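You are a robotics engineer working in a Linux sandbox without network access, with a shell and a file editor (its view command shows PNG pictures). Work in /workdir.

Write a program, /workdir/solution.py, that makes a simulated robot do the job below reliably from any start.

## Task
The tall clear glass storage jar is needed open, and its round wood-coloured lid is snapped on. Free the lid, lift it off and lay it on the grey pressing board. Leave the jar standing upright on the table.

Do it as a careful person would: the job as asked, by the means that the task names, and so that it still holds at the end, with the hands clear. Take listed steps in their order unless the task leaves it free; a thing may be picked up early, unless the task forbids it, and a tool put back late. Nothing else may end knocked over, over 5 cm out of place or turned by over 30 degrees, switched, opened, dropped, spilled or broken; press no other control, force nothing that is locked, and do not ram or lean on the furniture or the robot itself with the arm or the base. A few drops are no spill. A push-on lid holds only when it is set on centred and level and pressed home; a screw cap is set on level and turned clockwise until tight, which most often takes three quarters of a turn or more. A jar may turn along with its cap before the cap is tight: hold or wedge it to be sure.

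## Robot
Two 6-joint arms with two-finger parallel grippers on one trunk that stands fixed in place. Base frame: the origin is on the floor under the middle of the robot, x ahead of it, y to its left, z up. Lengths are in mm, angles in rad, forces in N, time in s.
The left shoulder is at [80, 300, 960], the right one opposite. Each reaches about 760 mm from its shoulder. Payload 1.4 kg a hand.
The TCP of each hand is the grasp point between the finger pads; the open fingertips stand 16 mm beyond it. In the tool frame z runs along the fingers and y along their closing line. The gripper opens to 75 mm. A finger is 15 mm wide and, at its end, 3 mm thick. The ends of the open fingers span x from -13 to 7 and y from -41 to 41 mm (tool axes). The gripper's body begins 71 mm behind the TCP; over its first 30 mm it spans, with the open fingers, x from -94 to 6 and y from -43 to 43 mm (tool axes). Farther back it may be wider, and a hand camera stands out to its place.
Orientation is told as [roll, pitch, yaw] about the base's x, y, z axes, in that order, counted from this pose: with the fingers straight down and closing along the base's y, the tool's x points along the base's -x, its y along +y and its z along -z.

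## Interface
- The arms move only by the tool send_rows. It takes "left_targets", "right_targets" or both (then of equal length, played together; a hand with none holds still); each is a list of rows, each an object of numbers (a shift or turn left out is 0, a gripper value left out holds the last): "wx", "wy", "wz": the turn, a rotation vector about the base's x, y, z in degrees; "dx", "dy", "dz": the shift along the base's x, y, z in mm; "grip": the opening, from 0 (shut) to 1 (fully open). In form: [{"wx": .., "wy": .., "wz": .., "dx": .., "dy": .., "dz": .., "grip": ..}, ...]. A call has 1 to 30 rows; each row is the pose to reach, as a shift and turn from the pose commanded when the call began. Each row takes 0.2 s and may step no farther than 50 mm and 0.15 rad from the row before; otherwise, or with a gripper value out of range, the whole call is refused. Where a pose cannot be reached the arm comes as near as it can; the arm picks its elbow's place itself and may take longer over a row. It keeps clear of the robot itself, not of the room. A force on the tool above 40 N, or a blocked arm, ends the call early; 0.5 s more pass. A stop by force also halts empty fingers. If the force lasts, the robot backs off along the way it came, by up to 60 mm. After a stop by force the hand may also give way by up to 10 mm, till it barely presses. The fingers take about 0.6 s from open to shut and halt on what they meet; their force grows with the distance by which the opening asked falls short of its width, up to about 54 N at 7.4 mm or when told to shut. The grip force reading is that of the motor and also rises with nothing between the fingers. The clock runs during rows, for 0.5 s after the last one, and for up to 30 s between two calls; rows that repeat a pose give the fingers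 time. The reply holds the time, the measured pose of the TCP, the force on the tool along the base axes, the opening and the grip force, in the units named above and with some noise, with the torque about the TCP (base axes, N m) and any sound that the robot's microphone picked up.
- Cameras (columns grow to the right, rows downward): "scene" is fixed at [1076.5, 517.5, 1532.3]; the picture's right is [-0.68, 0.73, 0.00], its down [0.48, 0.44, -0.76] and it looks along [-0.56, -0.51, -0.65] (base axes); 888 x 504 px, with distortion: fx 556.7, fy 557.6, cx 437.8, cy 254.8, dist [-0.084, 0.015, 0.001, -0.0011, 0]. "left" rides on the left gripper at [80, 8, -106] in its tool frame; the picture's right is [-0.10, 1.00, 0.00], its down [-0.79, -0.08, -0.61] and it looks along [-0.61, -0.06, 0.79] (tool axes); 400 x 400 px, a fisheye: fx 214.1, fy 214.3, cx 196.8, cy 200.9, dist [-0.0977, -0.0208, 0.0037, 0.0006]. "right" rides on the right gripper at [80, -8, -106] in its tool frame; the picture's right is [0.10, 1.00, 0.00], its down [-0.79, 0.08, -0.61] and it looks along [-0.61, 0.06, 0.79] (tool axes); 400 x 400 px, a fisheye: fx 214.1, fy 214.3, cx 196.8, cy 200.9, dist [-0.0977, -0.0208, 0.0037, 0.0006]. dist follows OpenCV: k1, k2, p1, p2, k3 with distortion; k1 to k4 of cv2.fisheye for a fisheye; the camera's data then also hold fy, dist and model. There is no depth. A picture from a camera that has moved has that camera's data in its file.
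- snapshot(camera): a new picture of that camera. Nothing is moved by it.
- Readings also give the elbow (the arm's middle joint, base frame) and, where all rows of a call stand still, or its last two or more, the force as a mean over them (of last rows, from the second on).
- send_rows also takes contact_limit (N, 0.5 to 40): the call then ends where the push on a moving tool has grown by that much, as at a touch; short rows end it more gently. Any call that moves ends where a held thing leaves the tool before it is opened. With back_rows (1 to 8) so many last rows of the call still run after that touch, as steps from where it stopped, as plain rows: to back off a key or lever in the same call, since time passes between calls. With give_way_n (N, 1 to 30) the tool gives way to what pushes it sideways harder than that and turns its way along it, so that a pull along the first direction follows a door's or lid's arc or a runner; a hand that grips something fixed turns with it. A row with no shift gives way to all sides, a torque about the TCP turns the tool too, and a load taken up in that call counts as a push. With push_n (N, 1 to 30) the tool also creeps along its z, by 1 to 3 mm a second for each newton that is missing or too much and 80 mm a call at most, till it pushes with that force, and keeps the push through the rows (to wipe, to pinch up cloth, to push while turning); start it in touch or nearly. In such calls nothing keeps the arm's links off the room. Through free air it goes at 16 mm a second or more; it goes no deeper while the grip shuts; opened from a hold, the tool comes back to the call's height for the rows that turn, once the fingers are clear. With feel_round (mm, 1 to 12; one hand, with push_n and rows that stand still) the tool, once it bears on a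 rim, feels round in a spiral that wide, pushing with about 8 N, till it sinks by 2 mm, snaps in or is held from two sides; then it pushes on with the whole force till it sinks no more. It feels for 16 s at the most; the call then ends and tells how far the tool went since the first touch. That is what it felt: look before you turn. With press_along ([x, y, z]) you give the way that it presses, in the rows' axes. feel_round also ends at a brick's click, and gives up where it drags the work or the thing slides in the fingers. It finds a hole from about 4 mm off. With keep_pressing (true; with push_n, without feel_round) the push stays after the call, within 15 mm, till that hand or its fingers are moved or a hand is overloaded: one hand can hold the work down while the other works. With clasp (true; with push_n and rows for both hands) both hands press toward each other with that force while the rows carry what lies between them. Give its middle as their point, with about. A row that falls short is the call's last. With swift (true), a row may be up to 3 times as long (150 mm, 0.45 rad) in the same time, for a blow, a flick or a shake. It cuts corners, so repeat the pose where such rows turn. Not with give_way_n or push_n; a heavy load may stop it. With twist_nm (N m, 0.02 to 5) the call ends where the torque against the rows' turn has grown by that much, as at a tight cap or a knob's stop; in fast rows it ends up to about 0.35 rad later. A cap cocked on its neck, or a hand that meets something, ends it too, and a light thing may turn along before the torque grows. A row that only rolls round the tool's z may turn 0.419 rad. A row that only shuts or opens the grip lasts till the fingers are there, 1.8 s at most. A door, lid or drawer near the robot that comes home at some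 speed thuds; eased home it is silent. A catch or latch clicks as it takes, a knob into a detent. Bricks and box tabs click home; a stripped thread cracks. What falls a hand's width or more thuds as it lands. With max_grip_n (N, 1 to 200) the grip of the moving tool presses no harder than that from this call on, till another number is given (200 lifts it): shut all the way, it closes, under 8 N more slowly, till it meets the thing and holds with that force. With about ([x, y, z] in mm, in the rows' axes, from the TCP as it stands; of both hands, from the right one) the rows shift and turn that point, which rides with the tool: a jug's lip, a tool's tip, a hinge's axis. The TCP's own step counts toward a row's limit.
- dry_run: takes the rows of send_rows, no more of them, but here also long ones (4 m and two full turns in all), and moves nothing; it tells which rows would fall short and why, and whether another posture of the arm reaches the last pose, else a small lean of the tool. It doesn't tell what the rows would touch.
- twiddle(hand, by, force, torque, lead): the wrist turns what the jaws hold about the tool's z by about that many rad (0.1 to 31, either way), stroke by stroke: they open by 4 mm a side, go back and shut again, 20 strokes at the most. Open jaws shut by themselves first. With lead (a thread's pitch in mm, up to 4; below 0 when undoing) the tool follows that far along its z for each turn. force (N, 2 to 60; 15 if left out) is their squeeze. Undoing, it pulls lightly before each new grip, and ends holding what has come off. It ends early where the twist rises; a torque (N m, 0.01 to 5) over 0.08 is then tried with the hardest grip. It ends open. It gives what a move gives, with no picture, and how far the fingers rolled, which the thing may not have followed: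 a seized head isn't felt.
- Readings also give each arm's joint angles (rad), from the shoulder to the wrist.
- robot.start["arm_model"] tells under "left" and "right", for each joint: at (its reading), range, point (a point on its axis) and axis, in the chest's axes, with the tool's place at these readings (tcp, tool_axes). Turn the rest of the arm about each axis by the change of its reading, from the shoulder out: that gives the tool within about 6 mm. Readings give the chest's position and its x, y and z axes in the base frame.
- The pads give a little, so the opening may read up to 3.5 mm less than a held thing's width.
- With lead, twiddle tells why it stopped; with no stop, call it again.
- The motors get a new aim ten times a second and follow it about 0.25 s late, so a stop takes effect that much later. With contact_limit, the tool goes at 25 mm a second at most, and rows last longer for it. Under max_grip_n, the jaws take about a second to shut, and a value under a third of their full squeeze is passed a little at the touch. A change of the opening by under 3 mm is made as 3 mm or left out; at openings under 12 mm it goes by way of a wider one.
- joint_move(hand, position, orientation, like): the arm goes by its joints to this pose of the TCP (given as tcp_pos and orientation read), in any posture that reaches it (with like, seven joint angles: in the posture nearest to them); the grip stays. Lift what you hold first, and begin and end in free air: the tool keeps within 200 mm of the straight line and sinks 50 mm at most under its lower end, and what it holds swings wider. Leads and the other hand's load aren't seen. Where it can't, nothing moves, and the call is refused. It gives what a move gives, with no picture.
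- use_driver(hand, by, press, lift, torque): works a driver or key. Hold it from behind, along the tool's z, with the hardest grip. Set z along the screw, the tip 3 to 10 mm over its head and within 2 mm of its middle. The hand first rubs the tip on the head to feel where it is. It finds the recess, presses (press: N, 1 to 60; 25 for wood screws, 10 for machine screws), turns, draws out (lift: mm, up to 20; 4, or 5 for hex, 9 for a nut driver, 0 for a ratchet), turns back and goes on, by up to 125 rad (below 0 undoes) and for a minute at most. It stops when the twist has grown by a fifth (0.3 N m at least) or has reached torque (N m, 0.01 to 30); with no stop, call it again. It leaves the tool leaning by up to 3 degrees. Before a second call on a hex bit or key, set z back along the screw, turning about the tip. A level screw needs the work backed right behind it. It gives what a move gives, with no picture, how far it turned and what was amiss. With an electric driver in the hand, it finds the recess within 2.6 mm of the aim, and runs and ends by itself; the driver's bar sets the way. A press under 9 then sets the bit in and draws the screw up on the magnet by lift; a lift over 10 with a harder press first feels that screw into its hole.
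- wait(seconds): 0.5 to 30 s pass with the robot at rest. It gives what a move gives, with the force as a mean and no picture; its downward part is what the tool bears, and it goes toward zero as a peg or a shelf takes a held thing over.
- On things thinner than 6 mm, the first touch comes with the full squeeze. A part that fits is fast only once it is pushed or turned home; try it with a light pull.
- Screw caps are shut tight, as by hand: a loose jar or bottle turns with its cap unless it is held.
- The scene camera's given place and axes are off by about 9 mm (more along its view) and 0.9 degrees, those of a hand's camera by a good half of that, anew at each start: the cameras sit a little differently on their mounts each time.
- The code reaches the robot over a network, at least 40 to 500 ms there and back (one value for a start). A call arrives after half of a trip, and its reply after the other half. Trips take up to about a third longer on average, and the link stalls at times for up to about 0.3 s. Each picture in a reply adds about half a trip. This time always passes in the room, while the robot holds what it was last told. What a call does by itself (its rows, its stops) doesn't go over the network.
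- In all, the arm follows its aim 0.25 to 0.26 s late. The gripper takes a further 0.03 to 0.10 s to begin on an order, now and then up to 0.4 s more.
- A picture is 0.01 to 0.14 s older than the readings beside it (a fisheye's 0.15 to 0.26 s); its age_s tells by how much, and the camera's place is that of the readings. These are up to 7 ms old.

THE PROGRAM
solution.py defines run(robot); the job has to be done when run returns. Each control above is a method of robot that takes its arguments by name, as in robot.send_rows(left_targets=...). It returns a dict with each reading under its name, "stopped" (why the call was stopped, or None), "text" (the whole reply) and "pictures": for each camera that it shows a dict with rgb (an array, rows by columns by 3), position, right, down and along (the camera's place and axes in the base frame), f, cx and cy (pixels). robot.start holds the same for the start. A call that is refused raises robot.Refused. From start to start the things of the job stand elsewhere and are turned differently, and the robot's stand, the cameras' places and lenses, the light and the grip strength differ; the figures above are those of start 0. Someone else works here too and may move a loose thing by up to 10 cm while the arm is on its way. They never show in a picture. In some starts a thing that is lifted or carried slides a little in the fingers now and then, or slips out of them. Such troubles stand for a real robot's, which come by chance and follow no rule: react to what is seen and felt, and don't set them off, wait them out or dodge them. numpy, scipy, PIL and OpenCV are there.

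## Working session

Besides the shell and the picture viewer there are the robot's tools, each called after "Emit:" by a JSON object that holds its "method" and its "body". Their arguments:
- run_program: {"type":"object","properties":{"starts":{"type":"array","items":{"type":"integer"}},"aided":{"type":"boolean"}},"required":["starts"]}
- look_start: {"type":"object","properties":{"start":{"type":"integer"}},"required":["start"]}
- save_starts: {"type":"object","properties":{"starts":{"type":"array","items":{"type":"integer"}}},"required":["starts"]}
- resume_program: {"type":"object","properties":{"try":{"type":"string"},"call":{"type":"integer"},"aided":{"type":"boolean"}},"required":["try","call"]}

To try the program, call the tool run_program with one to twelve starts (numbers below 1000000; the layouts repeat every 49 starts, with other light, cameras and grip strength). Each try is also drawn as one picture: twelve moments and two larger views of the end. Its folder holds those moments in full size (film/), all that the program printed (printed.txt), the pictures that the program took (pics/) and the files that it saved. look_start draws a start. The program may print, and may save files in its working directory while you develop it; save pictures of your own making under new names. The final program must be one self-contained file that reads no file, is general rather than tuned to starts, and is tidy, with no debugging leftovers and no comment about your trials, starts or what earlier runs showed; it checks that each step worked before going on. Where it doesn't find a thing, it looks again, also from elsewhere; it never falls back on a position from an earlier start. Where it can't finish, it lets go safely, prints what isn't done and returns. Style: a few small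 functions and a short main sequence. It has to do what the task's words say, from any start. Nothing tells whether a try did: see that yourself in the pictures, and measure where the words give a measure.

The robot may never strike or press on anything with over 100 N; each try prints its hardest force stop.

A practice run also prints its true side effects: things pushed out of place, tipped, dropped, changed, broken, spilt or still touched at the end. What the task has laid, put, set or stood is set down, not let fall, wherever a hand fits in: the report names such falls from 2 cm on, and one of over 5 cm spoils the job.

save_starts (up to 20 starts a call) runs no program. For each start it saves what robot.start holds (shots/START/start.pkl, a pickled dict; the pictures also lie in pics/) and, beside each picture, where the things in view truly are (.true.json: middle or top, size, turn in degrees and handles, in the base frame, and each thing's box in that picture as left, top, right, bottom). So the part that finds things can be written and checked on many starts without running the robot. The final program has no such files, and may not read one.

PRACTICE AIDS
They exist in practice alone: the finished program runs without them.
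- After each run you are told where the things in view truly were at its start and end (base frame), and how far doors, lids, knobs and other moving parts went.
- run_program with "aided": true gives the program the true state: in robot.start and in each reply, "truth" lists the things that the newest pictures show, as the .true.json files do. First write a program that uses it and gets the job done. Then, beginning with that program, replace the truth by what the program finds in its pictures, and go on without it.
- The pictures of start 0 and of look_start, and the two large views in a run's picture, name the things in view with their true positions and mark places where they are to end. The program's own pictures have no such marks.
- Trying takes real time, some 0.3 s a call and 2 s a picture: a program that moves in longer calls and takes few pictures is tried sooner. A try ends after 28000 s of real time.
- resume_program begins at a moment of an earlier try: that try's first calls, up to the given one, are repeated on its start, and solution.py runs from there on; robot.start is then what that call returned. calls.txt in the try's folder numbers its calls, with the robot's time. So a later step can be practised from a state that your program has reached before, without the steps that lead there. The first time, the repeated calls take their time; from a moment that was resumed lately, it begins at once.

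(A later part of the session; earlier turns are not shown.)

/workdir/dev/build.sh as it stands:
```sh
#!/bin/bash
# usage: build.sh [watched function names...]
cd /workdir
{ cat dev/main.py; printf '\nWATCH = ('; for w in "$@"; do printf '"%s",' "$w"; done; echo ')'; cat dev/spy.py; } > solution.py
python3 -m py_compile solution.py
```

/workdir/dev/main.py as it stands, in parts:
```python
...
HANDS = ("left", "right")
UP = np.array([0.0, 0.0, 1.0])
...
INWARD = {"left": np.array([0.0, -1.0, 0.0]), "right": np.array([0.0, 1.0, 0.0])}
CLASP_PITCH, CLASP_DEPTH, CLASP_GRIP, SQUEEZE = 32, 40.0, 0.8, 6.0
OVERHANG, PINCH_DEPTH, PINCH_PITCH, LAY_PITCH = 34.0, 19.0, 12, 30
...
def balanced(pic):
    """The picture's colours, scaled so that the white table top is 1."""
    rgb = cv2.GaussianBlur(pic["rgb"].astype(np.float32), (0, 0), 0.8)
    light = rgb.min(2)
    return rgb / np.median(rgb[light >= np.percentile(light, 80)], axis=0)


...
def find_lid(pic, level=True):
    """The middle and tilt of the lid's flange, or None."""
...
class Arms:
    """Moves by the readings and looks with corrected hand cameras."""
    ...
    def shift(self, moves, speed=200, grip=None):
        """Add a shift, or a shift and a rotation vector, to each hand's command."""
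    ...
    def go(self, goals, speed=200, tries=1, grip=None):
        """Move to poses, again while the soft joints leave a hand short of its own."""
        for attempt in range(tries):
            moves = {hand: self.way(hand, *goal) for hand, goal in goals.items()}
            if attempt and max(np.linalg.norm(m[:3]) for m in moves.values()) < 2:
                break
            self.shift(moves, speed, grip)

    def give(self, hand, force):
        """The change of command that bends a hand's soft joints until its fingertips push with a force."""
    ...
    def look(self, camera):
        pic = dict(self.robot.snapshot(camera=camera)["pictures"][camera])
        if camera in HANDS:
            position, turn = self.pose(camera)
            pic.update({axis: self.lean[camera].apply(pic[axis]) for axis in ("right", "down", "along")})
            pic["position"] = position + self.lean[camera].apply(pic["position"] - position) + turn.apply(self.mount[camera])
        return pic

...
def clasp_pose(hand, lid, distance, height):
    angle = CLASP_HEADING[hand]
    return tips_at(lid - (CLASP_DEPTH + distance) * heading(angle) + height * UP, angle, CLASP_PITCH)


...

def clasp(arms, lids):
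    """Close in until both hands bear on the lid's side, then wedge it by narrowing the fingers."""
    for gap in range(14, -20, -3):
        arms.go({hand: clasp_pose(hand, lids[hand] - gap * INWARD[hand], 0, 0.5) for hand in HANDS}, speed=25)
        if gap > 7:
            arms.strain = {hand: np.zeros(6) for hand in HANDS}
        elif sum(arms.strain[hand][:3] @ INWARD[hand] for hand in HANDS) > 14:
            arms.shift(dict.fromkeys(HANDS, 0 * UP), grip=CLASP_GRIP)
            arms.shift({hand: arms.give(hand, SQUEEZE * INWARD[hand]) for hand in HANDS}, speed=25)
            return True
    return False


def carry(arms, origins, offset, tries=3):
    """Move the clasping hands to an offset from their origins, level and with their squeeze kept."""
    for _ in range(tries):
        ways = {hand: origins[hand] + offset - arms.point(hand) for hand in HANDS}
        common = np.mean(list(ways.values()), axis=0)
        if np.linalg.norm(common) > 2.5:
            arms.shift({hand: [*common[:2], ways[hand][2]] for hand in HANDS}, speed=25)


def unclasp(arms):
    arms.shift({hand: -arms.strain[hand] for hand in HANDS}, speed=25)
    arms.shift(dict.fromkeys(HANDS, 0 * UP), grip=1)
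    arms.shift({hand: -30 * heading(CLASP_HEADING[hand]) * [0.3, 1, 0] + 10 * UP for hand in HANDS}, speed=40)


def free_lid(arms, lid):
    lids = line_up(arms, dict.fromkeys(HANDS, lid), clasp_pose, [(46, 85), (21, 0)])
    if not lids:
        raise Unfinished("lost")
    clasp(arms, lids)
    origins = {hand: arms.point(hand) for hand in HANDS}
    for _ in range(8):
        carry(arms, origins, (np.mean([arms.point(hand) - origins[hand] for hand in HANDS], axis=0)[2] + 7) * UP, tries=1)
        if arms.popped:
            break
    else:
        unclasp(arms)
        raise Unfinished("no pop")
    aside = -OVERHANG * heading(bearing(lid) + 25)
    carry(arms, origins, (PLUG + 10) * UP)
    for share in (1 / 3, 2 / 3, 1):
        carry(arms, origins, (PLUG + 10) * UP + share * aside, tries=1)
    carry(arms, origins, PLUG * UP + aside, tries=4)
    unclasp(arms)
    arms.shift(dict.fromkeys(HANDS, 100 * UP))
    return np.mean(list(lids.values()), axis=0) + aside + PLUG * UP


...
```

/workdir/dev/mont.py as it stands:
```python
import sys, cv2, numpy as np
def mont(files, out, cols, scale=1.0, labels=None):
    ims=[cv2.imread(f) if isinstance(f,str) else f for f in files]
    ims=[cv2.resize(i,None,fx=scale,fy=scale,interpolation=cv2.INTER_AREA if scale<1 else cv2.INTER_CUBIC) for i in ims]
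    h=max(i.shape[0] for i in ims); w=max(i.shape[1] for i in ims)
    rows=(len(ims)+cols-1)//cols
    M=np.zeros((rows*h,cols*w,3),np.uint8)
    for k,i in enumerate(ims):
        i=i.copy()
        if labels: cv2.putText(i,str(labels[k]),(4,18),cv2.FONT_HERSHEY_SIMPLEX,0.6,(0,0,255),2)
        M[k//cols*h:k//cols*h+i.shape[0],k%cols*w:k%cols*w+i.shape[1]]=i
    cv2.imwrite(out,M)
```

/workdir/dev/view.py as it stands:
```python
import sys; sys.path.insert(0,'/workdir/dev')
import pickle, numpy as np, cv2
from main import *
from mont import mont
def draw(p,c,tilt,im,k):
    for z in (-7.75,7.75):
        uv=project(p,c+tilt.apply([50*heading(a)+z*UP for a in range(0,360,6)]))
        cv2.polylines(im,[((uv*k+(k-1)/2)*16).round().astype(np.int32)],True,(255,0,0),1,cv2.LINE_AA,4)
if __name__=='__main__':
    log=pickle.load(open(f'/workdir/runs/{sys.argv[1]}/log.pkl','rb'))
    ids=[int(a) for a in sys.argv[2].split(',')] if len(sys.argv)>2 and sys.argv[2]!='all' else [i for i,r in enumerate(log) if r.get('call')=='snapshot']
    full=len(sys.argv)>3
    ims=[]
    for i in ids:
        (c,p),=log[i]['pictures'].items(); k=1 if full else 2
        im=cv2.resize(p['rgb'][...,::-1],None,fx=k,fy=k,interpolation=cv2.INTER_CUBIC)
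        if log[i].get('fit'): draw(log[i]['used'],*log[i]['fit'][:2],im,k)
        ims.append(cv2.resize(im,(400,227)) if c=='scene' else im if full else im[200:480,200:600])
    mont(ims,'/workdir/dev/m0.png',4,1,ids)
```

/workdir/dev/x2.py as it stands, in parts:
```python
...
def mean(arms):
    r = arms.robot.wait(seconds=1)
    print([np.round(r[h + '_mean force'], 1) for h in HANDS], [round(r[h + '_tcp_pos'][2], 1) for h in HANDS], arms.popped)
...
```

```bash
cd /workdir; python3 dev/view.py 016_start46 7,8,12,13
```

```text
(no output)
```

View /workdir/dev/m0.png

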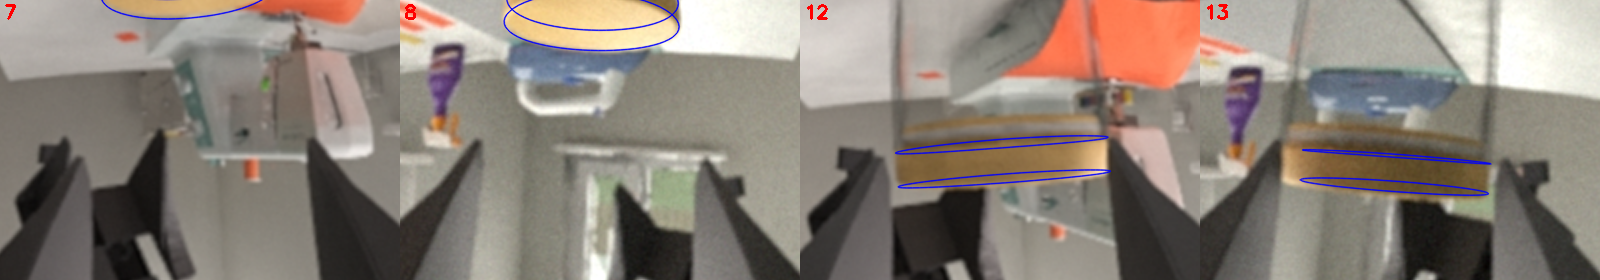

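```bash
cd /workdir; cat > dev/mask.py <<'E'
import sys; sys.path.insert(0,'/workdir/dev')
import pickle, numpy as np, cv2
from main import *
np.set_printoptions(precision=2,suppress=True,linewidth=200)
log=pickle.load(open(f'/workdir/runs/{sys.argv[1]}/log.pkl','rb'))
(c,p),=log[int(sys.argv[2])]['pictures'].items()
B=balanced(p); r,g,b=B.transpose(2,0,1)
wood = np.minimum(g - b - 0.6 * (r - g), 3 * (r - g) + 0.5 * (g - b)) > np.minimum(0.095 * (r + 0.1), 0.075)
x0,x1,y0,y1=map(int,sys.argv[3].split(','))
im=p['rgb'][y0:y1,x0:x1,::-1]; k=1200//(x1-x0)
cv2.imwrite('/workdir/dev/m0.png',np.vstack([cv2.resize(a,None,fx=k,fy=k,interpolation=cv2.INTER_NEAREST) for a in (im,np.dstack([wood[y0:y1,x0:x1].astype(np.uint8)*255]*3))]))
if len(sys.argv)>4:
    y,xa,xb,st=map(int,sys.argv[4].split(','))
    for x in range(xa,xb,st): print(x,B[y,x],round((g-b-0.6*(r-g))[y,x],3))
E
python3 dev/mask.py 016_start46 13 125,265,155,205 183,136,170,3
```

```text
136 [0.29 0.28 0.27] 0.003
139 [0.34 0.3  0.26] 0.024
142 [0.83 0.69 0.55] 0.057
145 [0.89 0.73 0.53] 0.094
148 [0.82 0.65 0.47] 0.087
151 [0.75 0.58 0.41] 0.076
154 [0.7  0.54 0.36] 0.084
157 [0.66 0.5  0.33] 0.083
160 [0.6  0.45 0.29] 0.071
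163 [0.59 0.44 0.28] 0.069
166 [0.58 0.43 0.26] 0.079
169 [0.58 0.43 0.26] 0.083
```

View /workdir/dev/m0.png

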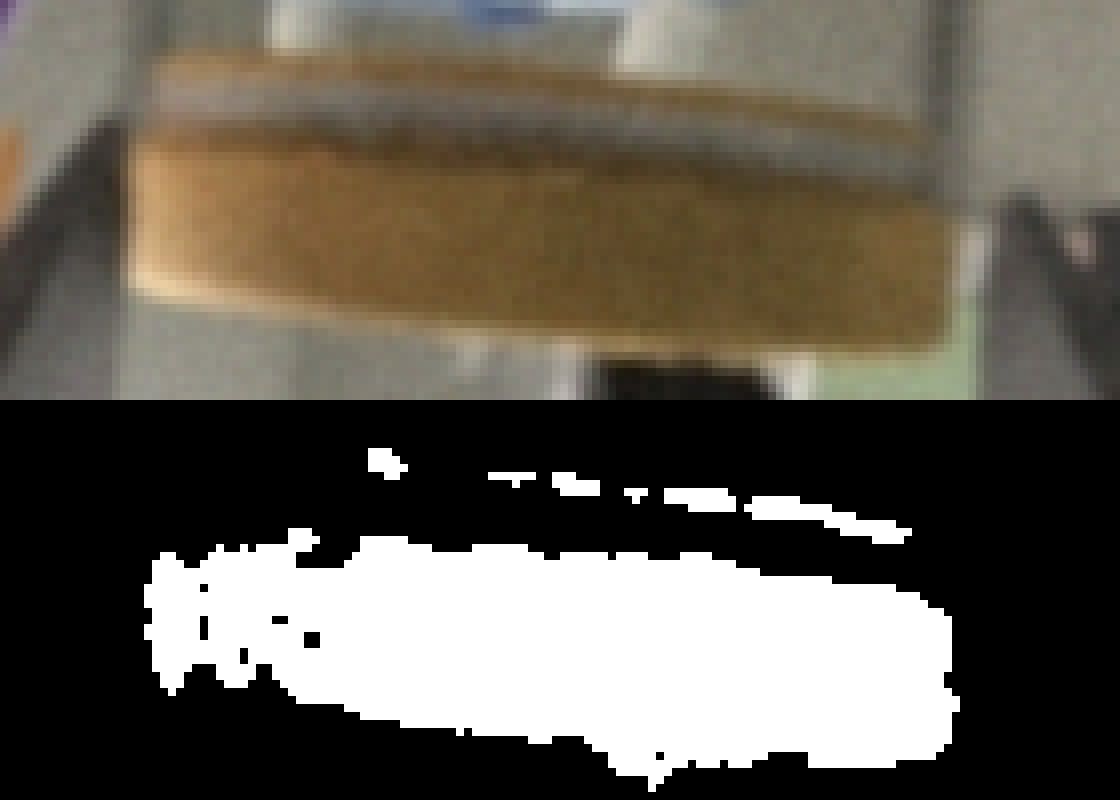

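```bash
cd /workdir; cat > dev/mask2.py <<'E'
import sys,glob; sys.path.insert(0,'/workdir/dev')
import pickle, numpy as np, cv2
from main import *
from mont import mont
np.set_printoptions(precision=1,suppress=True,linewidth=200)
def masks(p):
    r,g,b=balanced(p).transpose(2,0,1)
    out=[]
    for k,c,cap in ((0.6,0.095,0.075),(0.42,0.1,0.085)):
        w=np.minimum(g - b - k * (r - g), 3 * (r - g) + 0.5 * (g - b)) > np.minimum(c * (r + 0.1), cap)
        out.append(cv2.morphologyEx(w.astype(np.uint8), cv2.MORPH_OPEN, np.ones((5, 5))))
    return out
ims=[];ids=[]
for f in sorted(glob.glob('runs/007*/log.pkl'))+['runs/016_start46/log.pkl','runs/016_start5/log.pkl']:
    log=pickle.load(open(f,'rb')); n=0
    for i,r in enumerate(log[5:],5):
        for c,p in (r.get('pictures') or {}).items():
            if c=='scene' or r.get('kw')=={} or 'clock' in r: continue
            im=p['rgb'][...,::-1].copy(); im=cv2.resize(im,None,fx=2,fy=2)
            ms=masks(p)
            for m,col in zip(ms[::-1],((0,0,255),(255,0,0))):
                cv2.drawContours(im,cv2.findContours(cv2.resize(m,None,fx=2,fy=2,interpolation=0),cv2.RETR_EXTERNAL,1)[0],-1,col,1)
            ims.append(im[60:440,230:570]); ids.append(f.split('start')[1].split('/')[0]+c[0]+str(i))
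print(len(ims))
pickle.dump((ims,ids),open('/tmp/ims.pkl','wb'))
a=int(sys.argv[1]); mont([cv2.resize(x,(238,266)) for x in ims[a:a+32]],'/workdir/dev/m0.png',8,1,ids[a:a+32])
E
python3 dev/mask2.py 0
```

```text
45
```

View /workdir/dev/m0.png

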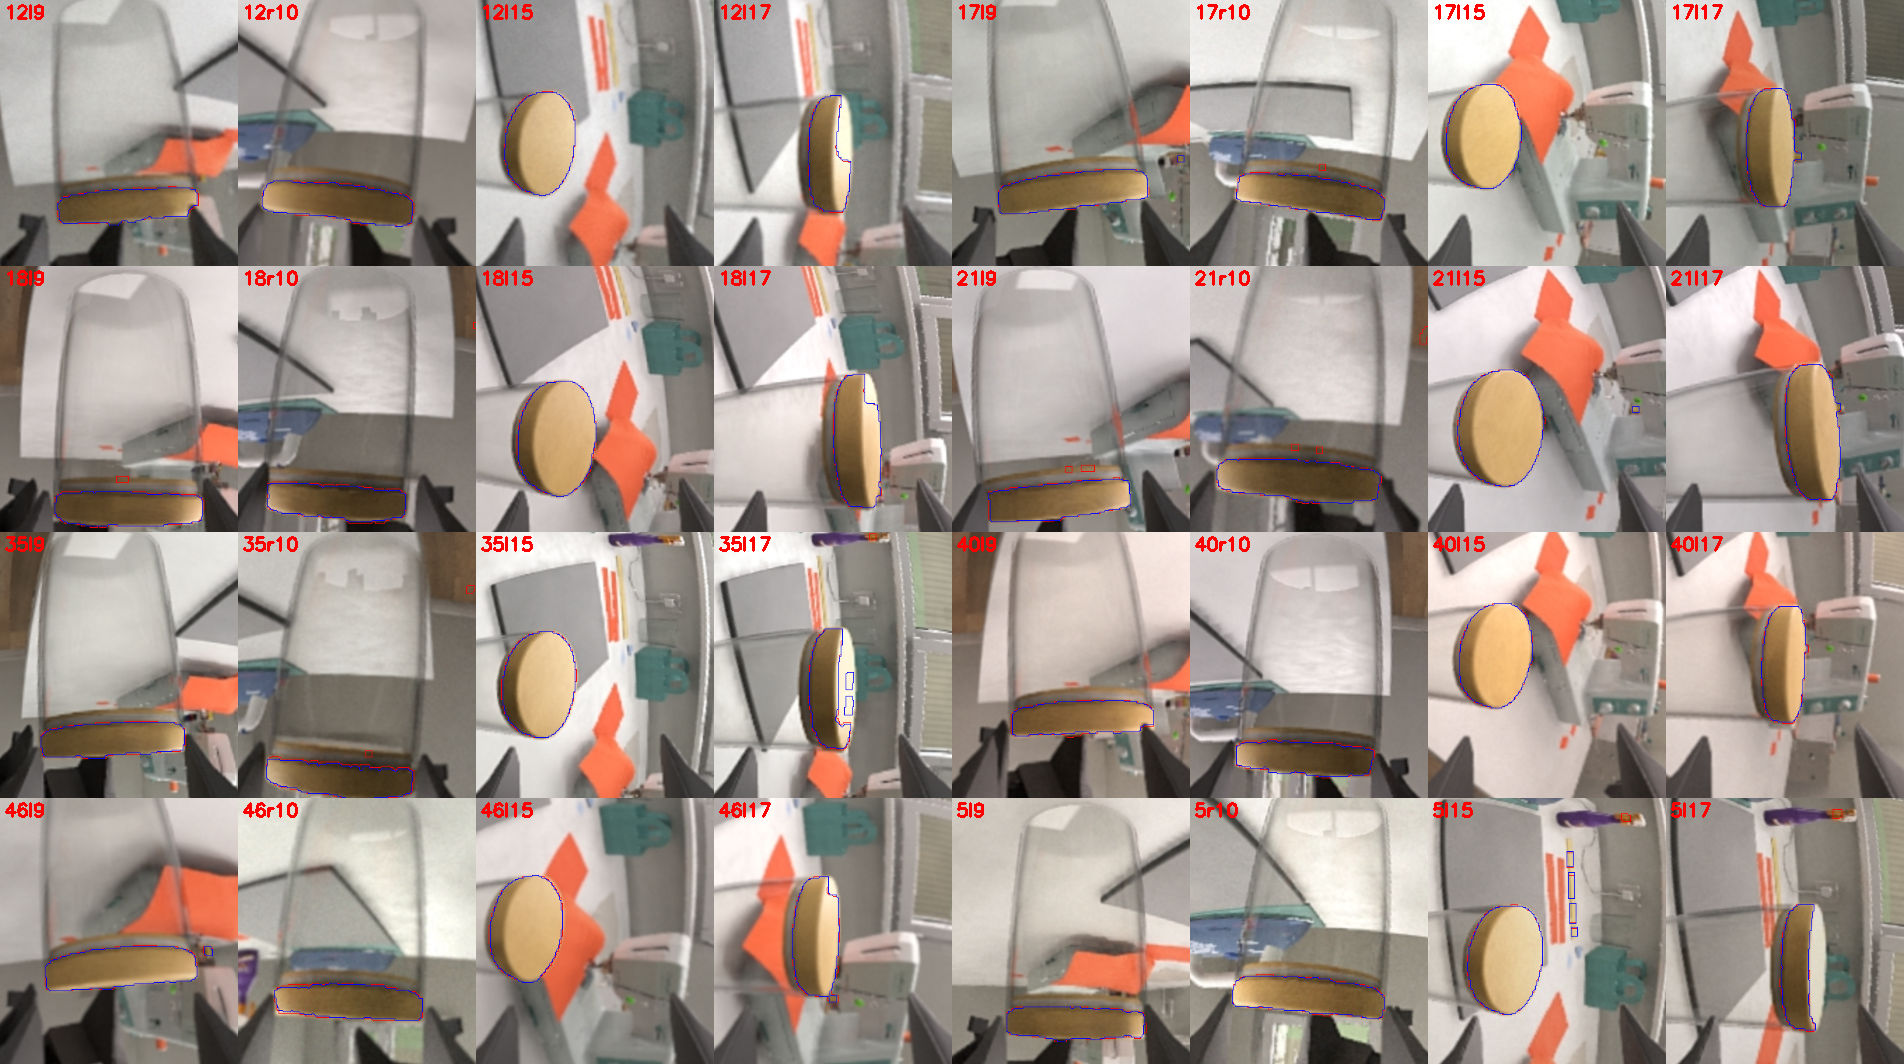

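```bash
cd /workdir; python3 - <<'E'
s=open('dev/main.py').read()
s=s.replace("g - b - 0.6 * (r - g), 3 * (r - g) + 0.5 * (g - b)) > np.minimum(0.095 * (r + 0.1), 0.075)","g - b - 0.45 * (r - g), 3 * (r - g) + 0.5 * (g - b)) > np.minimum(0.1 * (r + 0.1), 0.085)")
open('dev/main.py','w').write(s)
E
cat > dev/scenetest.py <<'E'
import sys,glob,json; sys.path.insert(0,'/workdir/dev')
import pickle, numpy as np
from main import *
np.set_printoptions(precision=1,suppress=True,linewidth=200)
E=[];E2=[]
for s in range(49):
    S=pickle.load(open(f'/workdir/shots/{s}/start.pkl','rb')); p=S['pictures']['scene']
    t=json.load(open(glob.glob(f'/workdir/shots/{s}/pics/*scene*.true.json')[0]))['things']
    c=np.array([x for x in t if x['name']=='lid'][0]['centre'])+[0,0,4.75]
    f=find_lid(p)
    if f is None: print(s,'none'); continue
    ray=f[0]-p['position']; q=p['position']+ray*(921.75-p['position'][2])/ray[2]
    E.append(f[0]-c);E2.append(q-c)
E=np.array(E);E2=np.array(E2)
print(E.mean(0),E.std(0),np.abs(E).max(0)); print(E2.mean(0),E2.std(0),np.abs(E2).max(0))
E
python3 dev/scenetest.py
python3 - <<'E'
import sys; sys.path.insert(0,'/workdir/dev')
import pickle; from main import *
log=pickle.load(open('/workdir/runs/016_start46/log.pkl','rb'))
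for i in (7,8,12,13):
    (c,p),=log[i]['pictures'].items(); print(log[i]['fit'][0].round(1), find_lid(dict(log[i]['used'],rgb=p['rgb']),i>8)[0].round(1))
E
```

```text
4 none
13 none
24 none
30 none
34 none
41 none
[49.7 10.1 44.5] [33.4 24.2 19.5] [143.6  59.3  88.4]
[-2.8  0.3  0. ] [17.9 11.7  0. ] [49.2 23.5  0. ]
[ 549.9 -122.6  907.3] [ 549.3 -120.   908.7]
[ 551.4 -117.5  925.7] [ 551.1 -119.   926. ]
[ 552.  -123.8  909.9] [ 551.3 -121.4  909.9]
[547.7 -93.3 925.6] [ 546.1 -113.   924.9]
```

```bash
cd /workdir; python3 - <<'E'
s=open('dev/main.py').read()
s=s.replace("""    wood = np.minimum(g - b - 0.45 * (r - g), 3 * (r - g) + 0.5 * (g - b)) > np.minimum(0.1 * (r + 0.1), 0.085)
""","""    redness = 0.45 if pic["model"] == "fisheye" else 0.6       # the scene camera also sees the wooden floor
    wood = np.minimum(g - b - redness * (r - g), 3 * (r - g) + 0.5 * (g - b)) > np.minimum(0.097 * (r + 0.1), 0.08)
""")
a=s.index('def clasp(arms'); b=s.index('def carry(')
s=s[:a]+'''def clasp(arms, lids):
    """Close in until both hands bear on the lid's side, then squeeze."""
    for gap in range(14, -20, -3):
        arms.go({hand: clasp_pose(hand, lids[hand] - gap * INWARD[hand] + [1.5, 0, 0], 0, -4) for hand in HANDS}, speed=25, grip=CLASP_GRIP)
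        if gap > 7:
            arms.strain = {hand: np.zeros(6) for hand in HANDS}
        elif sum(arms.strain[hand][:3] @ INWARD[hand] for hand in HANDS) > 16:
            arms.shift({hand: arms.give(hand, SQUEEZE * (INWARD[hand] - 0.15 * UP)) for hand in HANDS}, speed=25)
            return True
    return False


'''+s[b:]
s=s.replace('32, 40.0, 0.8, 6.0','32, 45.0, 0.85, 7.0').replace('[(46, 85), (21, 0)]','[(41, 85), (18, 0)]')
open('dev/main.py','w').write(s)
E
python3 dev/scenetest.py; dev/build.sh clasp unclasp take_lid 'take_lid>go' lay_lid 'lay_lid>go' touch_down
cat > dev/tr.sh <<'E'
#!/bin/bash
# usage: tr.sh run from-pattern [max lines]
awk -v p="$2" '$0~p{f=1} f' /workdir/runs/$1/trace.txt | sed 's/free_lid>//; s/ STOPPED.*!! stopped/ STOPPED/; s/; the commanded pose is now the measured one//' | head -${3:-100}
E
chmod +x dev/tr.sh
```

```text
[34.4  8.  30.3] [22.8 18.3 14.7] [77.8 65.2 66.5]
[-1.6  1.8  0. ] [16.9 12.2  0. ] [49.3 25.9  0. ]
```

Emit:
{"method": "run_program", "body": {"starts": [6,46,5], "aided": true}}

```text
start 6: the program ran to its end; ended at 81 s after 66 calls; force stops 0; side effects: none; picture: runs/017_start6/film.png
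truly, at the start (base frame, mm): glass storage jar middle [441.0, 7.0, 832.0], turned 56.0 degrees; pressing board top [710.0, 110.0, 761.0], turned -90.0 degrees; lid middle [441.0, 7.0, 917.0], turned 56.0 degrees
truly, at the end (base frame, mm): glass storage jar middle [468.0, 1.0, 832.0], turned 53.0 degrees; pressing board top [710.0, 110.0, 761.0], turned -90.0 degrees; lid middle [471.0, 2.0, 917.0], turned 54.0 degrees; pressing board middle [710.0, 110.0, 756.0], turned -90.0 degrees
truly, parts that move: iron heat dial turns from 0 (shut) to 270 (open) degrees: 0 at the start, 0 to 0 on the way, 0 at the end
Traceback (most recent call last):
  File "solution.py", line 404, in run
    _run(spy)
    ~~~~^^^^^
  File "solution.py", line 355, in run
    raise Unfinished("not held")
<run_path>.Unfinished: not held

start 46: the program ran to its end; ended at 84 s after 60 calls; force stops 0; side effects: none; picture: runs/017_start46/film.png
truly, at the start (base frame, mm): glass storage jar middle [547.0, -122.0, 832.0], turned 111.0 degrees; pressing board top [760.0, 160.0, 761.0], turned -90.0 degrees; lid middle [547.0, -122.0, 917.0], turned 111.0 degrees
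truly, at the end (base frame, mm): glass storage jar middle [573.0, -130.0, 832.0], turned 108.0 degrees; pressing board top [760.0, 160.0, 761.0], turned -90.0 degrees; lid middle [573.0, -133.0, 917.0], turned 109.0 degrees; upper basket panel middle [764.0, -306.0, 822.0], its own corners [[646.0, -209.0, 789.0], [652.0, -413.0, 833.0], [885.0, -405.0, 839.0], [857.0, -258.0, 762.0]], 89% lying open; lower basket panel middle [764.0, -307.0, 821.0], its own corners [[646.0, -210.0, 789.0], [652.0, -414.0, 832.0], [885.0, -406.0, 837.0], [853.0, -264.0, 770.0]], 89% lying open; accessory drawer middle [686.0, -417.0, 778.0], slid to 0.0 (shut 0.0, open 56.0); presser foot middle [805.0, -399.0, 852.0], slid to 1.0 (shut 0.0, open 9.0); pressing board middle [760.0, 160.0, 756.0], turned -90.0 degrees
truly, parts that move: accessory drawer slides from 0 (shut) to 56 (open) mm: 0 at the start, 0 to 0 on the way, 0 at the end; presser foot slides from 0 (shut) to 9 (open) mm: 1 at the start, 1 to 1 on the way, 1 at the end
Traceback (most recent call last):
  File "solution.py", line 404, in run
    _run(spy)
    ~~~~^^^^^
  File "solution.py", line 355, in run
    raise Unfinished("not held")
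<run_path>.Unfinished: not held

start 5: the program ran to its end; ended at 85 s after 63 calls; force stops 0; side effects: jar/cap is still touched; picture: runs/017_start5/film.png
truly, at the start (base frame, mm): glass storage jar middle [575.0, 111.0, 832.0], turned 61.0 degrees; pressing board top [810.0, 160.0, 761.0], turned -90.0 degrees; lid middle [575.0, 111.0, 917.0], turned 61.0 degrees
truly, at the end (base frame, mm): glass storage jar middle [600.0, 116.0, 832.0], turned 54.0 degrees; pressing board top [810.0, 160.0, 761.0], turned -90.0 degrees; lid middle [598.0, 117.0, 962.0], turned 54.0 degrees; pressing board middle [810.0, 160.0, 756.0], turned -90.0 degrees
truly, parts that move: iron heat dial turns from 0 (shut) to 270 (open) degrees: 0 at the start, 0 to 0 on the way, 0 at the end
Traceback (most recent call last):
  File "solution.py", line 404, in run
    _run(spy)
    ~~~~^^^^^
  File "solution.py", line 355, in run
    raise Unfinished("not held")
<run_path>.Unfinished: not held
```

```bash
cd /workdir; for s in 6 46 5; do grep -B5 ' SNAP right' runs/017_start$s/trace.txt | grep ' lid (' | tail -1; grep -A1 ' SNAP right' runs/017_start$s/trace.txt | tail -1; grep -B1 -A4 '>clasp t' runs/017_start$s/trace.txt | sed 's/free_lid>//; s/ STOPPED.*!! stopped/ STOPPED/; s/; the commanded pose is now the measured one//'; done
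```

```text
        lid (array([441.4,   6.2, 922.1]), array([ 0., -0.]))
        lid (array([441.7,   7.6, 920. ]), array([0., 0.]))
25 clasp>go t28 | l d[-0.8 -6.4 1.3] p[427.8 52.3 929.4] F[-2 5 0] T[3 1 -6] w63 | r d[-0.9 6.2 1.3] p[428.3 -39.5 927.4] F[-3 -4 0] T[-1 -3 -2] w64
26 clasp t30 | l d[-10.7 -23.8 9.6] p[428.1 50.5 930.3] F[-2 12 2] T[-3 2 18] w64 | r d[-10 24.6 10.5] p[429.2 -36.6 928.3] F[-4 -12 1] T[5 -3 -17] w64 => gla[445 7 833] t2 lid[449 7 919] t2
28 carry t32 | l d[0 0 7] p[426.3 55.5 926.5] F[1 0 1] T[10 2 1] w63 | r d[0 0 7] p[427.1 -42.1 924.3] F[0 -1 1] T[-11 10 -3] w64 STOPPED in row 3 (left hand): the held thing left the tool
29 carry t34 | l d[2.2 0.3 6.9] p[425.7 54.4 929.3] F[-2 2 -2] T[-2 -6 1] w63 | r d[2.2 0.3 7.1] p[426.3 -40.2 927.8] F[-3 -1 -2] T[-6 -4 -4] w64
30 carry t35 | l d[3.1 -0.2 7.2] p[427.7 54.6 934.3] F[-2 0 -3] T[0 -8 7] w63 | r d[3.1 -0.2 6.8] p[429 -41.4 933.6] F[-2 -1 -3] T[1 -3 -13] w64 !! heard: pop
31 carry t37 | l d[0.8 0.3 16.3] p[433.6 52.4 953.3] F[0 -1 -2] T[0 -7 10] w63 | r d[0.8 0.3 15 ] p[433.3 -39 947.5] F[1 1 -4] T[-2 -4 -7] w64
        lid (array([ 550.7, -120.6,  909.9]), array([ 0., -0.]))
        lid (array([ 545.5, -120. ,  924.2]), array([0., 0.]))
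20 clasp>go t25 | l d[-0.1 -4.7 1.3] p[535 -71.3 916.8] F[-7 5 -1] T[-5 -4 -5] w64 | r d[0.3 6.9 4.8] p[529.5 -169.1 931.3] F[-1 -2 -1] T[1 -5 -2] w64
21 clasp t28 | l d[-16.3 -32.8 10.4] p[534.1 -73.9 915.3] F[-6 12 0] T[-3 -16 8] w64 | r d[-14 30.8 3.5] p[529 -166 931.7] F[-4 -8 -1] T[12 -2 -15] w65 => gla[550 -121 833] t2 lid[552 -121 918] t2
23 carry t30 | l d[0 0 7] p[532.4 -73.3 916.1] F[-7 12 -1] T[-6 -13 5] w64 | r d[0 0 7] p[527.3 -165.9 933.1] F[-2 -8 -2] T[3 -5 -14] w64
24 carry t31 | l d[1.9 -0.4 7.3] p[532 -73.3 917.5] F[-7 12 -2] T[-9 -8 5] w64 | r d[1.9 -0.4 6.7] p[527.1 -165.5 937.5] F[-2 -8 -3] T[10 -1 -15] w64
25 carry t33 | l d[2.4 -0.6 8.9] p[530.5 -91.7 934.4] F[-4 6 -1] T[5 5 -5] w64 | r d[2.4 -0.6 5.1] p[521.9 -139.4 953.5] F[-2 -2 0] T[-1 0 4] w64 !! heard: pop
26 carry t34 | l d[5.9 -4.6 0.7] p[538.8 -97.5 944.5] F[-4 8 -1] T[1 -6 -1] w64 | r d[5.9 -4.6 -2.2] p[530.1 -145.5 963.8] F[-5 -3 0] T[-7 -5 2] w64 !! heard: snap
        lid (array([569.8, 109.1, 930.3]), array([0., 0.]))
        lid (array([573.1, 111.4, 924.2]), array([0., 0.]))
25 clasp>go t30 | l d[-1.7 -8.4 1.3] p[557 157.7 939.8] F[5 4 0] T[-4 6 1] w64 | r d[-0.8 6.2 0.3] p[559.2 65.5 932.6] F[-3 -4 2] T[-4 1 1] w64
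26 clasp t33 | l d[-15.2 -33.2 2.5] p[556.9 153.9 940 ] F[2 10 0] T[-10 3 22] w64 | r d[-18.3 33.6 8.3] p[558.7 68.4 933 ] F[-7 -12 2] T[1 -2 -10] w64 => gla[580 113 833] t2 lid[582 113 918] t2
28 carry t35 | l d[0 0 7] p[556.8 153.5 940.5] F[1 10 0] T[-14 -6 7] w64 | r d[0 0 7] p[558.6 68.2 933.5] F[-8 -13 0] T[3 -11 -11] w64
29 carry t37 | l d[0.1 0.4 6.9] p[556.3 158.8 937.6] F[1 2 -1] T[4 7 9] w64 | r d[0.1 0.4 7.1] p[555.1 64.1 929.5] F[2 1 0] T[-11 6 -12] w63 STOPPED in row 3 (left hand): the held thing left the tool
30 carry t38 | l d[2.3 -0.2 6.4] p[556.4 159.1 941.1] F[-2 0 -1] T[5 -8 8] w63 | r d[2.3 -0.2 7.6] p[558.6 63.6 937.6] F[-5 -2 0] T[-4 -2 -8] w63 !! heard: pop
31 carry t40 | l d[0.5 -0.2 19.2] p[557.1 156.6 955.1] F[0 -1 -3] T[9 -8 5] w63 | r d[0.5 -0.2 15.7] p[559.8 66.1 955.9] F[-5 -2 -2] T[-1 -4 -7] w63
```

```bash
cd /workdir; cat > dev/x4.py <<'E'

WATCH = ('ex2',)
def ex2(arms, m):
    arms.shift(m, speed=25); arms.look('right')
def ex(arms):
    arms.look('right')
    for _ in range(7):
        ex2(arms, dict.fromkeys(HANDS, np.array([0.5, 0, 3.5])))
def run(robot):
    ex(Arms(robot))
E
cat dev/main.py dev/x4.py dev/spy.py > solution.py
```

```text
(no output)
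```

Emit:
{"method": "resume_program", "body": {"try": "017_start46", "call": 22, "aided": true}}

```text
start 46: the program ran to its end; ended at 46 s after 22 calls; force stops 0; side effects: jar/cap is still touched; picture: runs/018_start46/film.png
truly, at the start (base frame, mm): glass storage jar middle [547.0, -122.0, 832.0], turned 111.0 degrees; pressing board top [760.0, 160.0, 761.0], turned -90.0 degrees; lid middle [547.0, -122.0, 917.0], turned 111.0 degrees
truly, at the end (base frame, mm): glass storage jar middle [549.0, -128.0, 835.0], turned 110.0 degrees; pressing board top [760.0, 160.0, 761.0], turned -90.0 degrees; lid middle [547.0, -136.0, 919.0], turned 110.0 degrees; upper basket panel middle [764.0, -306.0, 822.0], its own corners [[646.0, -209.0, 789.0], [652.0, -413.0, 833.0], [885.0, -405.0, 839.0], [857.0, -258.0, 762.0]], 89% lying open; lower basket panel middle [764.0, -307.0, 821.0], its own corners [[646.0, -210.0, 789.0], [652.0, -414.0, 832.0], [885.0, -406.0, 837.0], [853.0, -264.0, 770.0]], 89% lying open; accessory drawer middle [686.0, -417.0, 778.0], slid to 0.0 (shut 0.0, open 56.0); pressing board middle [760.0, 160.0, 756.0], turned -90.0 degrees; presser foot middle [805.0, -399.0, 852.0], slid to 1.0 (shut 0.0, open 9.0)
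truly, parts that move: accessory drawer slides from 0 (shut) to 56 (open) mm: 0 at the start, 0 to 0 on the way, 0 at the end; speed slider slides from 0 (shut) to 42 (open) mm: 0 at the start, 0 to 0 on the way, 0 at the end; presser foot slides from 0 (shut) to 9 (open) mm: 1 at the start, 1 to 1 on the way, 1 at the end
```

```bash
cd /workdir; grep -v SNAP runs/018_start46/trace.txt; python3 - <<'E'
import sys; sys.path.insert(0,'/workdir/dev')
import pickle,cv2; from mont import mont
log=pickle.load(open('/workdir/runs/018_start46/log.pkl','rb'))
ids=[1,7,13,16,3,6,12,15]
mont([cv2.resize(list(log[i]['pictures'].values())[0]['rgb'][120:250,110:290,::-1],None,fx=2.6,fy=2.6,interpolation=cv2.INTER_CUBIC) for i in ids],'/workdir/dev/m0.png',4,1,ids)
E
```

```text
2 ex>ex2 t30 | l d[0.5 0 3.5] p[534.1 -73.7 915.5] F[-3 10 2] T[6 -2 13] w64 | r d[0.5 0 3.5] p[528.7 -166.2 932.7] F[-3 -8 -3] T[9 -7 -16] w64 => gla[550 -122 833] t1 lid[552 -121 918] t1
5 ex>ex2 t32 | l d[0.5 0 3.5] p[534 -73.7 915.6] F[-7 12 -1] T[-2 -13 10] w64 | r d[0.5 0 3.5] p[528.7 -166.1 934.9] F[-3 -8 -3] T[8 -4 -15] w64 => gla[550 -122 833] t1 lid[551 -121 918] t1
8 ex>ex2 t35 | l d[0.5 0 3.5] p[533.1 -73.1 916.1] F[-6 10 -1] T[-7 -13 5] w64 | r d[0.5 0 3.5] p[527.8 -165.6 936.8] F[-3 -8 -3] T[3 -7 -17] w64 => gla[549 -121 833] t1 lid[551 -120 918] t1
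11 ex>ex2 t37 | l d[0.5 0 3.5] p[532.1 -72.7 917 ] F[-6 12 -2] T[-4 -7 8] w64 | r d[0.5 0 3.5] p[527.3 -165 938.6] F[-3 -8 -2] T[2 -1 -18] w64 => gla[549 -121 833] t1 lid[550 -120 918] t1
14 ex>ex2 t40 | l d[0.5 0 3.5] p[533.6 -73.5 921.4] F[-7 10 -2] T[5 7 6] w64 | r d[0.5 0 3.5] p[529.2 -163.9 943.7] F[-4 -7 -2] T[-17 -10 -24] w64 => gla[550 -122 833] t1 lid[551 -121 918] t1
17 ex>ex2 t42 | l d[0.5 0 3.5] p[534.7 -74.6 924.5] F[-5 10 -1] T[5 -11 15] w64 | r d[0.5 0 3.5] p[531.1 -162.7 947.9] F[0 -7 0] T[-21 2 -24] w64 => gla[550 -122 833] t1 lid[552 -122 918] t1
20 ex>ex2 t44 | l d[0.5 0 3.5] p[529.5 -91.1 938.1] F[-3 6 -2] T[8 0 -7] w64 | r d[0.5 0 3.5] p[522.8 -140.1 956.7] F[2 -4 0] T[-15 -2 2] w64 !! heard: pop => gla[549 -128 835] t4 lid[547 -136 919] t4
```

View /workdir/dev/m0.png

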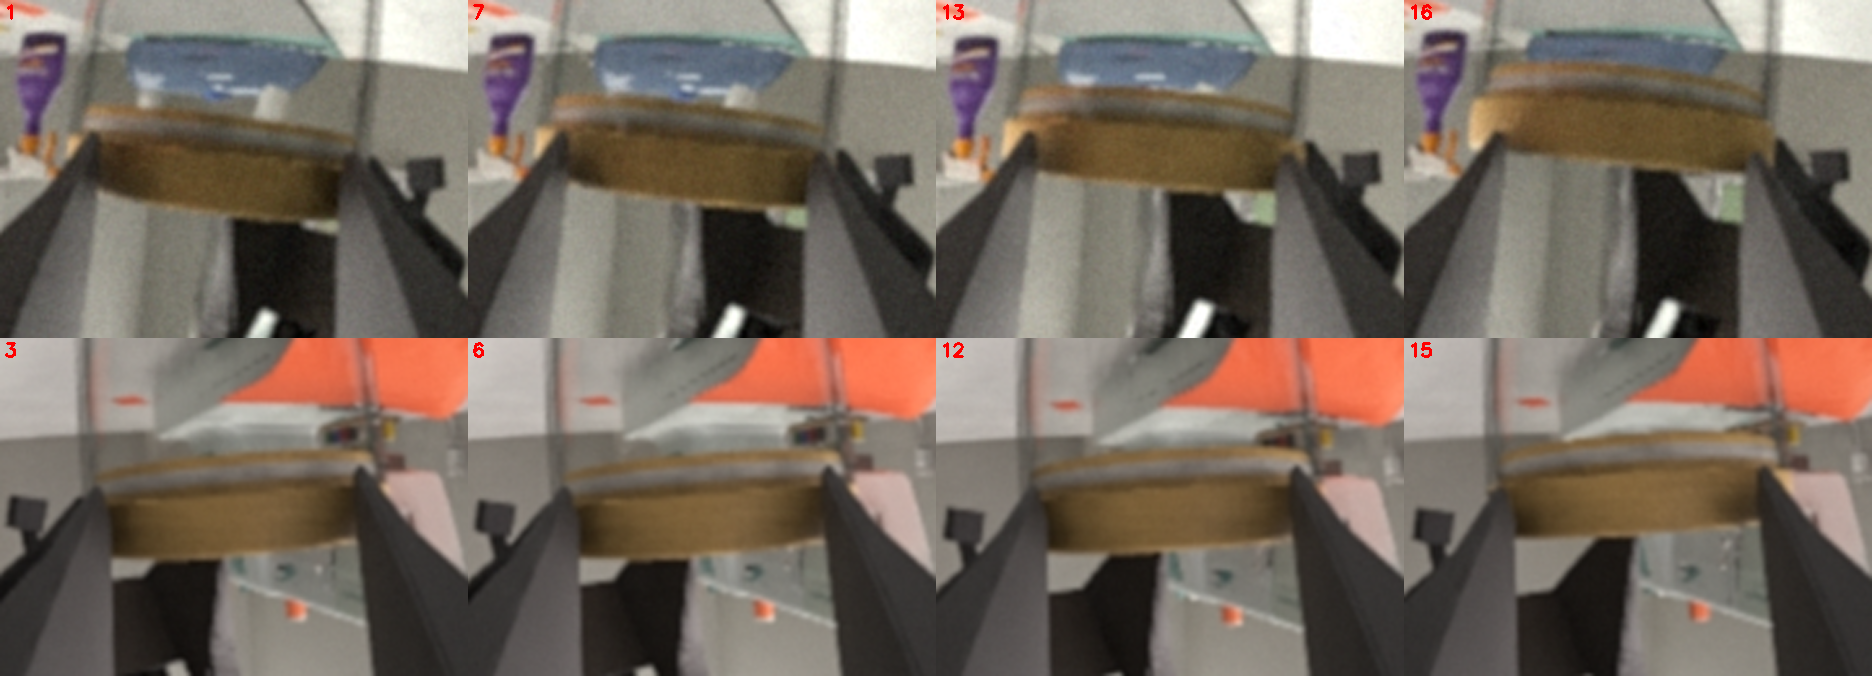

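```bash
cd /workdir; python3 - <<'E'
s=open('dev/main.py').read()
s=s.replace(" + [1.5, 0, 0], 0, -4) for hand in HANDS}, speed=25, grip=CLASP_GRIP)",", 0, -3) for hand in HANDS}, speed=25)")
s=s.replace('CLASP_PITCH, CLASP_DEPTH, CLASP_GRIP, SQUEEZE = 32, 45.0, 0.85, 7.0','CLASP_PITCH, CLASP_DEPTH, SQUEEZE = 32, 39.0, 7.0').replace('[(41, 85), (18, 0)]','[(47, 85), (22, 0)]')
s=s.replace("    arms.shift(dict.fromkeys(HANDS, 0 * UP), grip=1)\n","")
open('dev/main.py','w').write(s)
E
dev/build.sh clasp carry unclasp take_lid 'take_lid>go' lay_lid 'lay_lid>go' touch_down
```

```text
(no output)
```

Emit:
{"method": "run_program", "body": {"starts": [6,46,5], "aided": true}}

```text
start 6: the program ran to its end; ended at 121 s after 108 calls; force stops 0; side effects: none; picture: runs/019_start6/film.png
truly, at the start (base frame, mm): glass storage jar middle [441.0, 7.0, 832.0], turned 56.0 degrees; pressing board top [710.0, 110.0, 761.0], turned -90.0 degrees; lid middle [441.0, 7.0, 917.0], turned 56.0 degrees
truly, at the end (base frame, mm): glass storage jar middle [441.0, 7.0, 832.0], turned 56.0 degrees; pressing board top [709.0, 110.0, 761.0], turned -90.0 degrees
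truly, parts that move: iron heat dial turns from 0 (shut) to 270 (open) degrees: 0 at the start, 0 to 0 on the way, 0 at the end; spray bottle trigger turns from 0 (shut) to 20 (open) degrees: -0 at the start, -0 to -0 on the way, -0 at the end

start 46: the program ran to its end; ended at 132 s after 104 calls; force stops 0; side effects: none; picture: runs/019_start46/film.png
truly, at the start (base frame, mm): glass storage jar middle [547.0, -122.0, 832.0], turned 111.0 degrees; pressing board top [760.0, 160.0, 761.0], turned -90.0 degrees; lid middle [547.0, -122.0, 917.0], turned 111.0 degrees
truly, at the end (base frame, mm): glass storage jar middle [547.0, -121.0, 832.0], turned 111.0 degrees; pressing board top [760.0, 160.0, 761.0], turned -90.0 degrees
truly, parts that move: accessory drawer slides from 0 (shut) to 56 (open) mm: 0 at the start, 0 to 0 on the way, 0 at the end; presser foot slides from 0 (shut) to 9 (open) mm: 1 at the start, 1 to 1 on the way, 1 at the end; iron heat dial turns from 0 (shut) to 270 (open) degrees: 0 at the start, 0 to 0 on the way, 0 at the end; spray bottle trigger turns from 0 (shut) to 20 (open) degrees: -0 at the start, -0 to -0 on the way, -0 at the end

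start 5: the program ran to its end; ended at 127 s after 101 calls; force stops 0; side effects: none; picture: runs/019_start5/film.png
truly, at the start (base frame, mm): glass storage jar middle [575.0, 111.0, 832.0], turned 61.0 degrees; pressing board top [810.0, 160.0, 761.0], turned -90.0 degrees; lid middle [575.0, 111.0, 917.0], turned 61.0 degrees
truly, at the end (base frame, mm): glass storage jar middle [574.0, 113.0, 832.0], turned 62.0 degrees; pressing board top [810.0, 160.0, 761.0], turned -90.0 degrees
truly, parts that move: iron heat dial turns from 0 (shut) to 270 (open) degrees: 0 at the start, 0 to 0 on the way, 0 at the end; spray bottle trigger turns from 0 (shut) to 20 (open) degrees: -0 at the start, -0 to -0 on the way, -0 at the end
```

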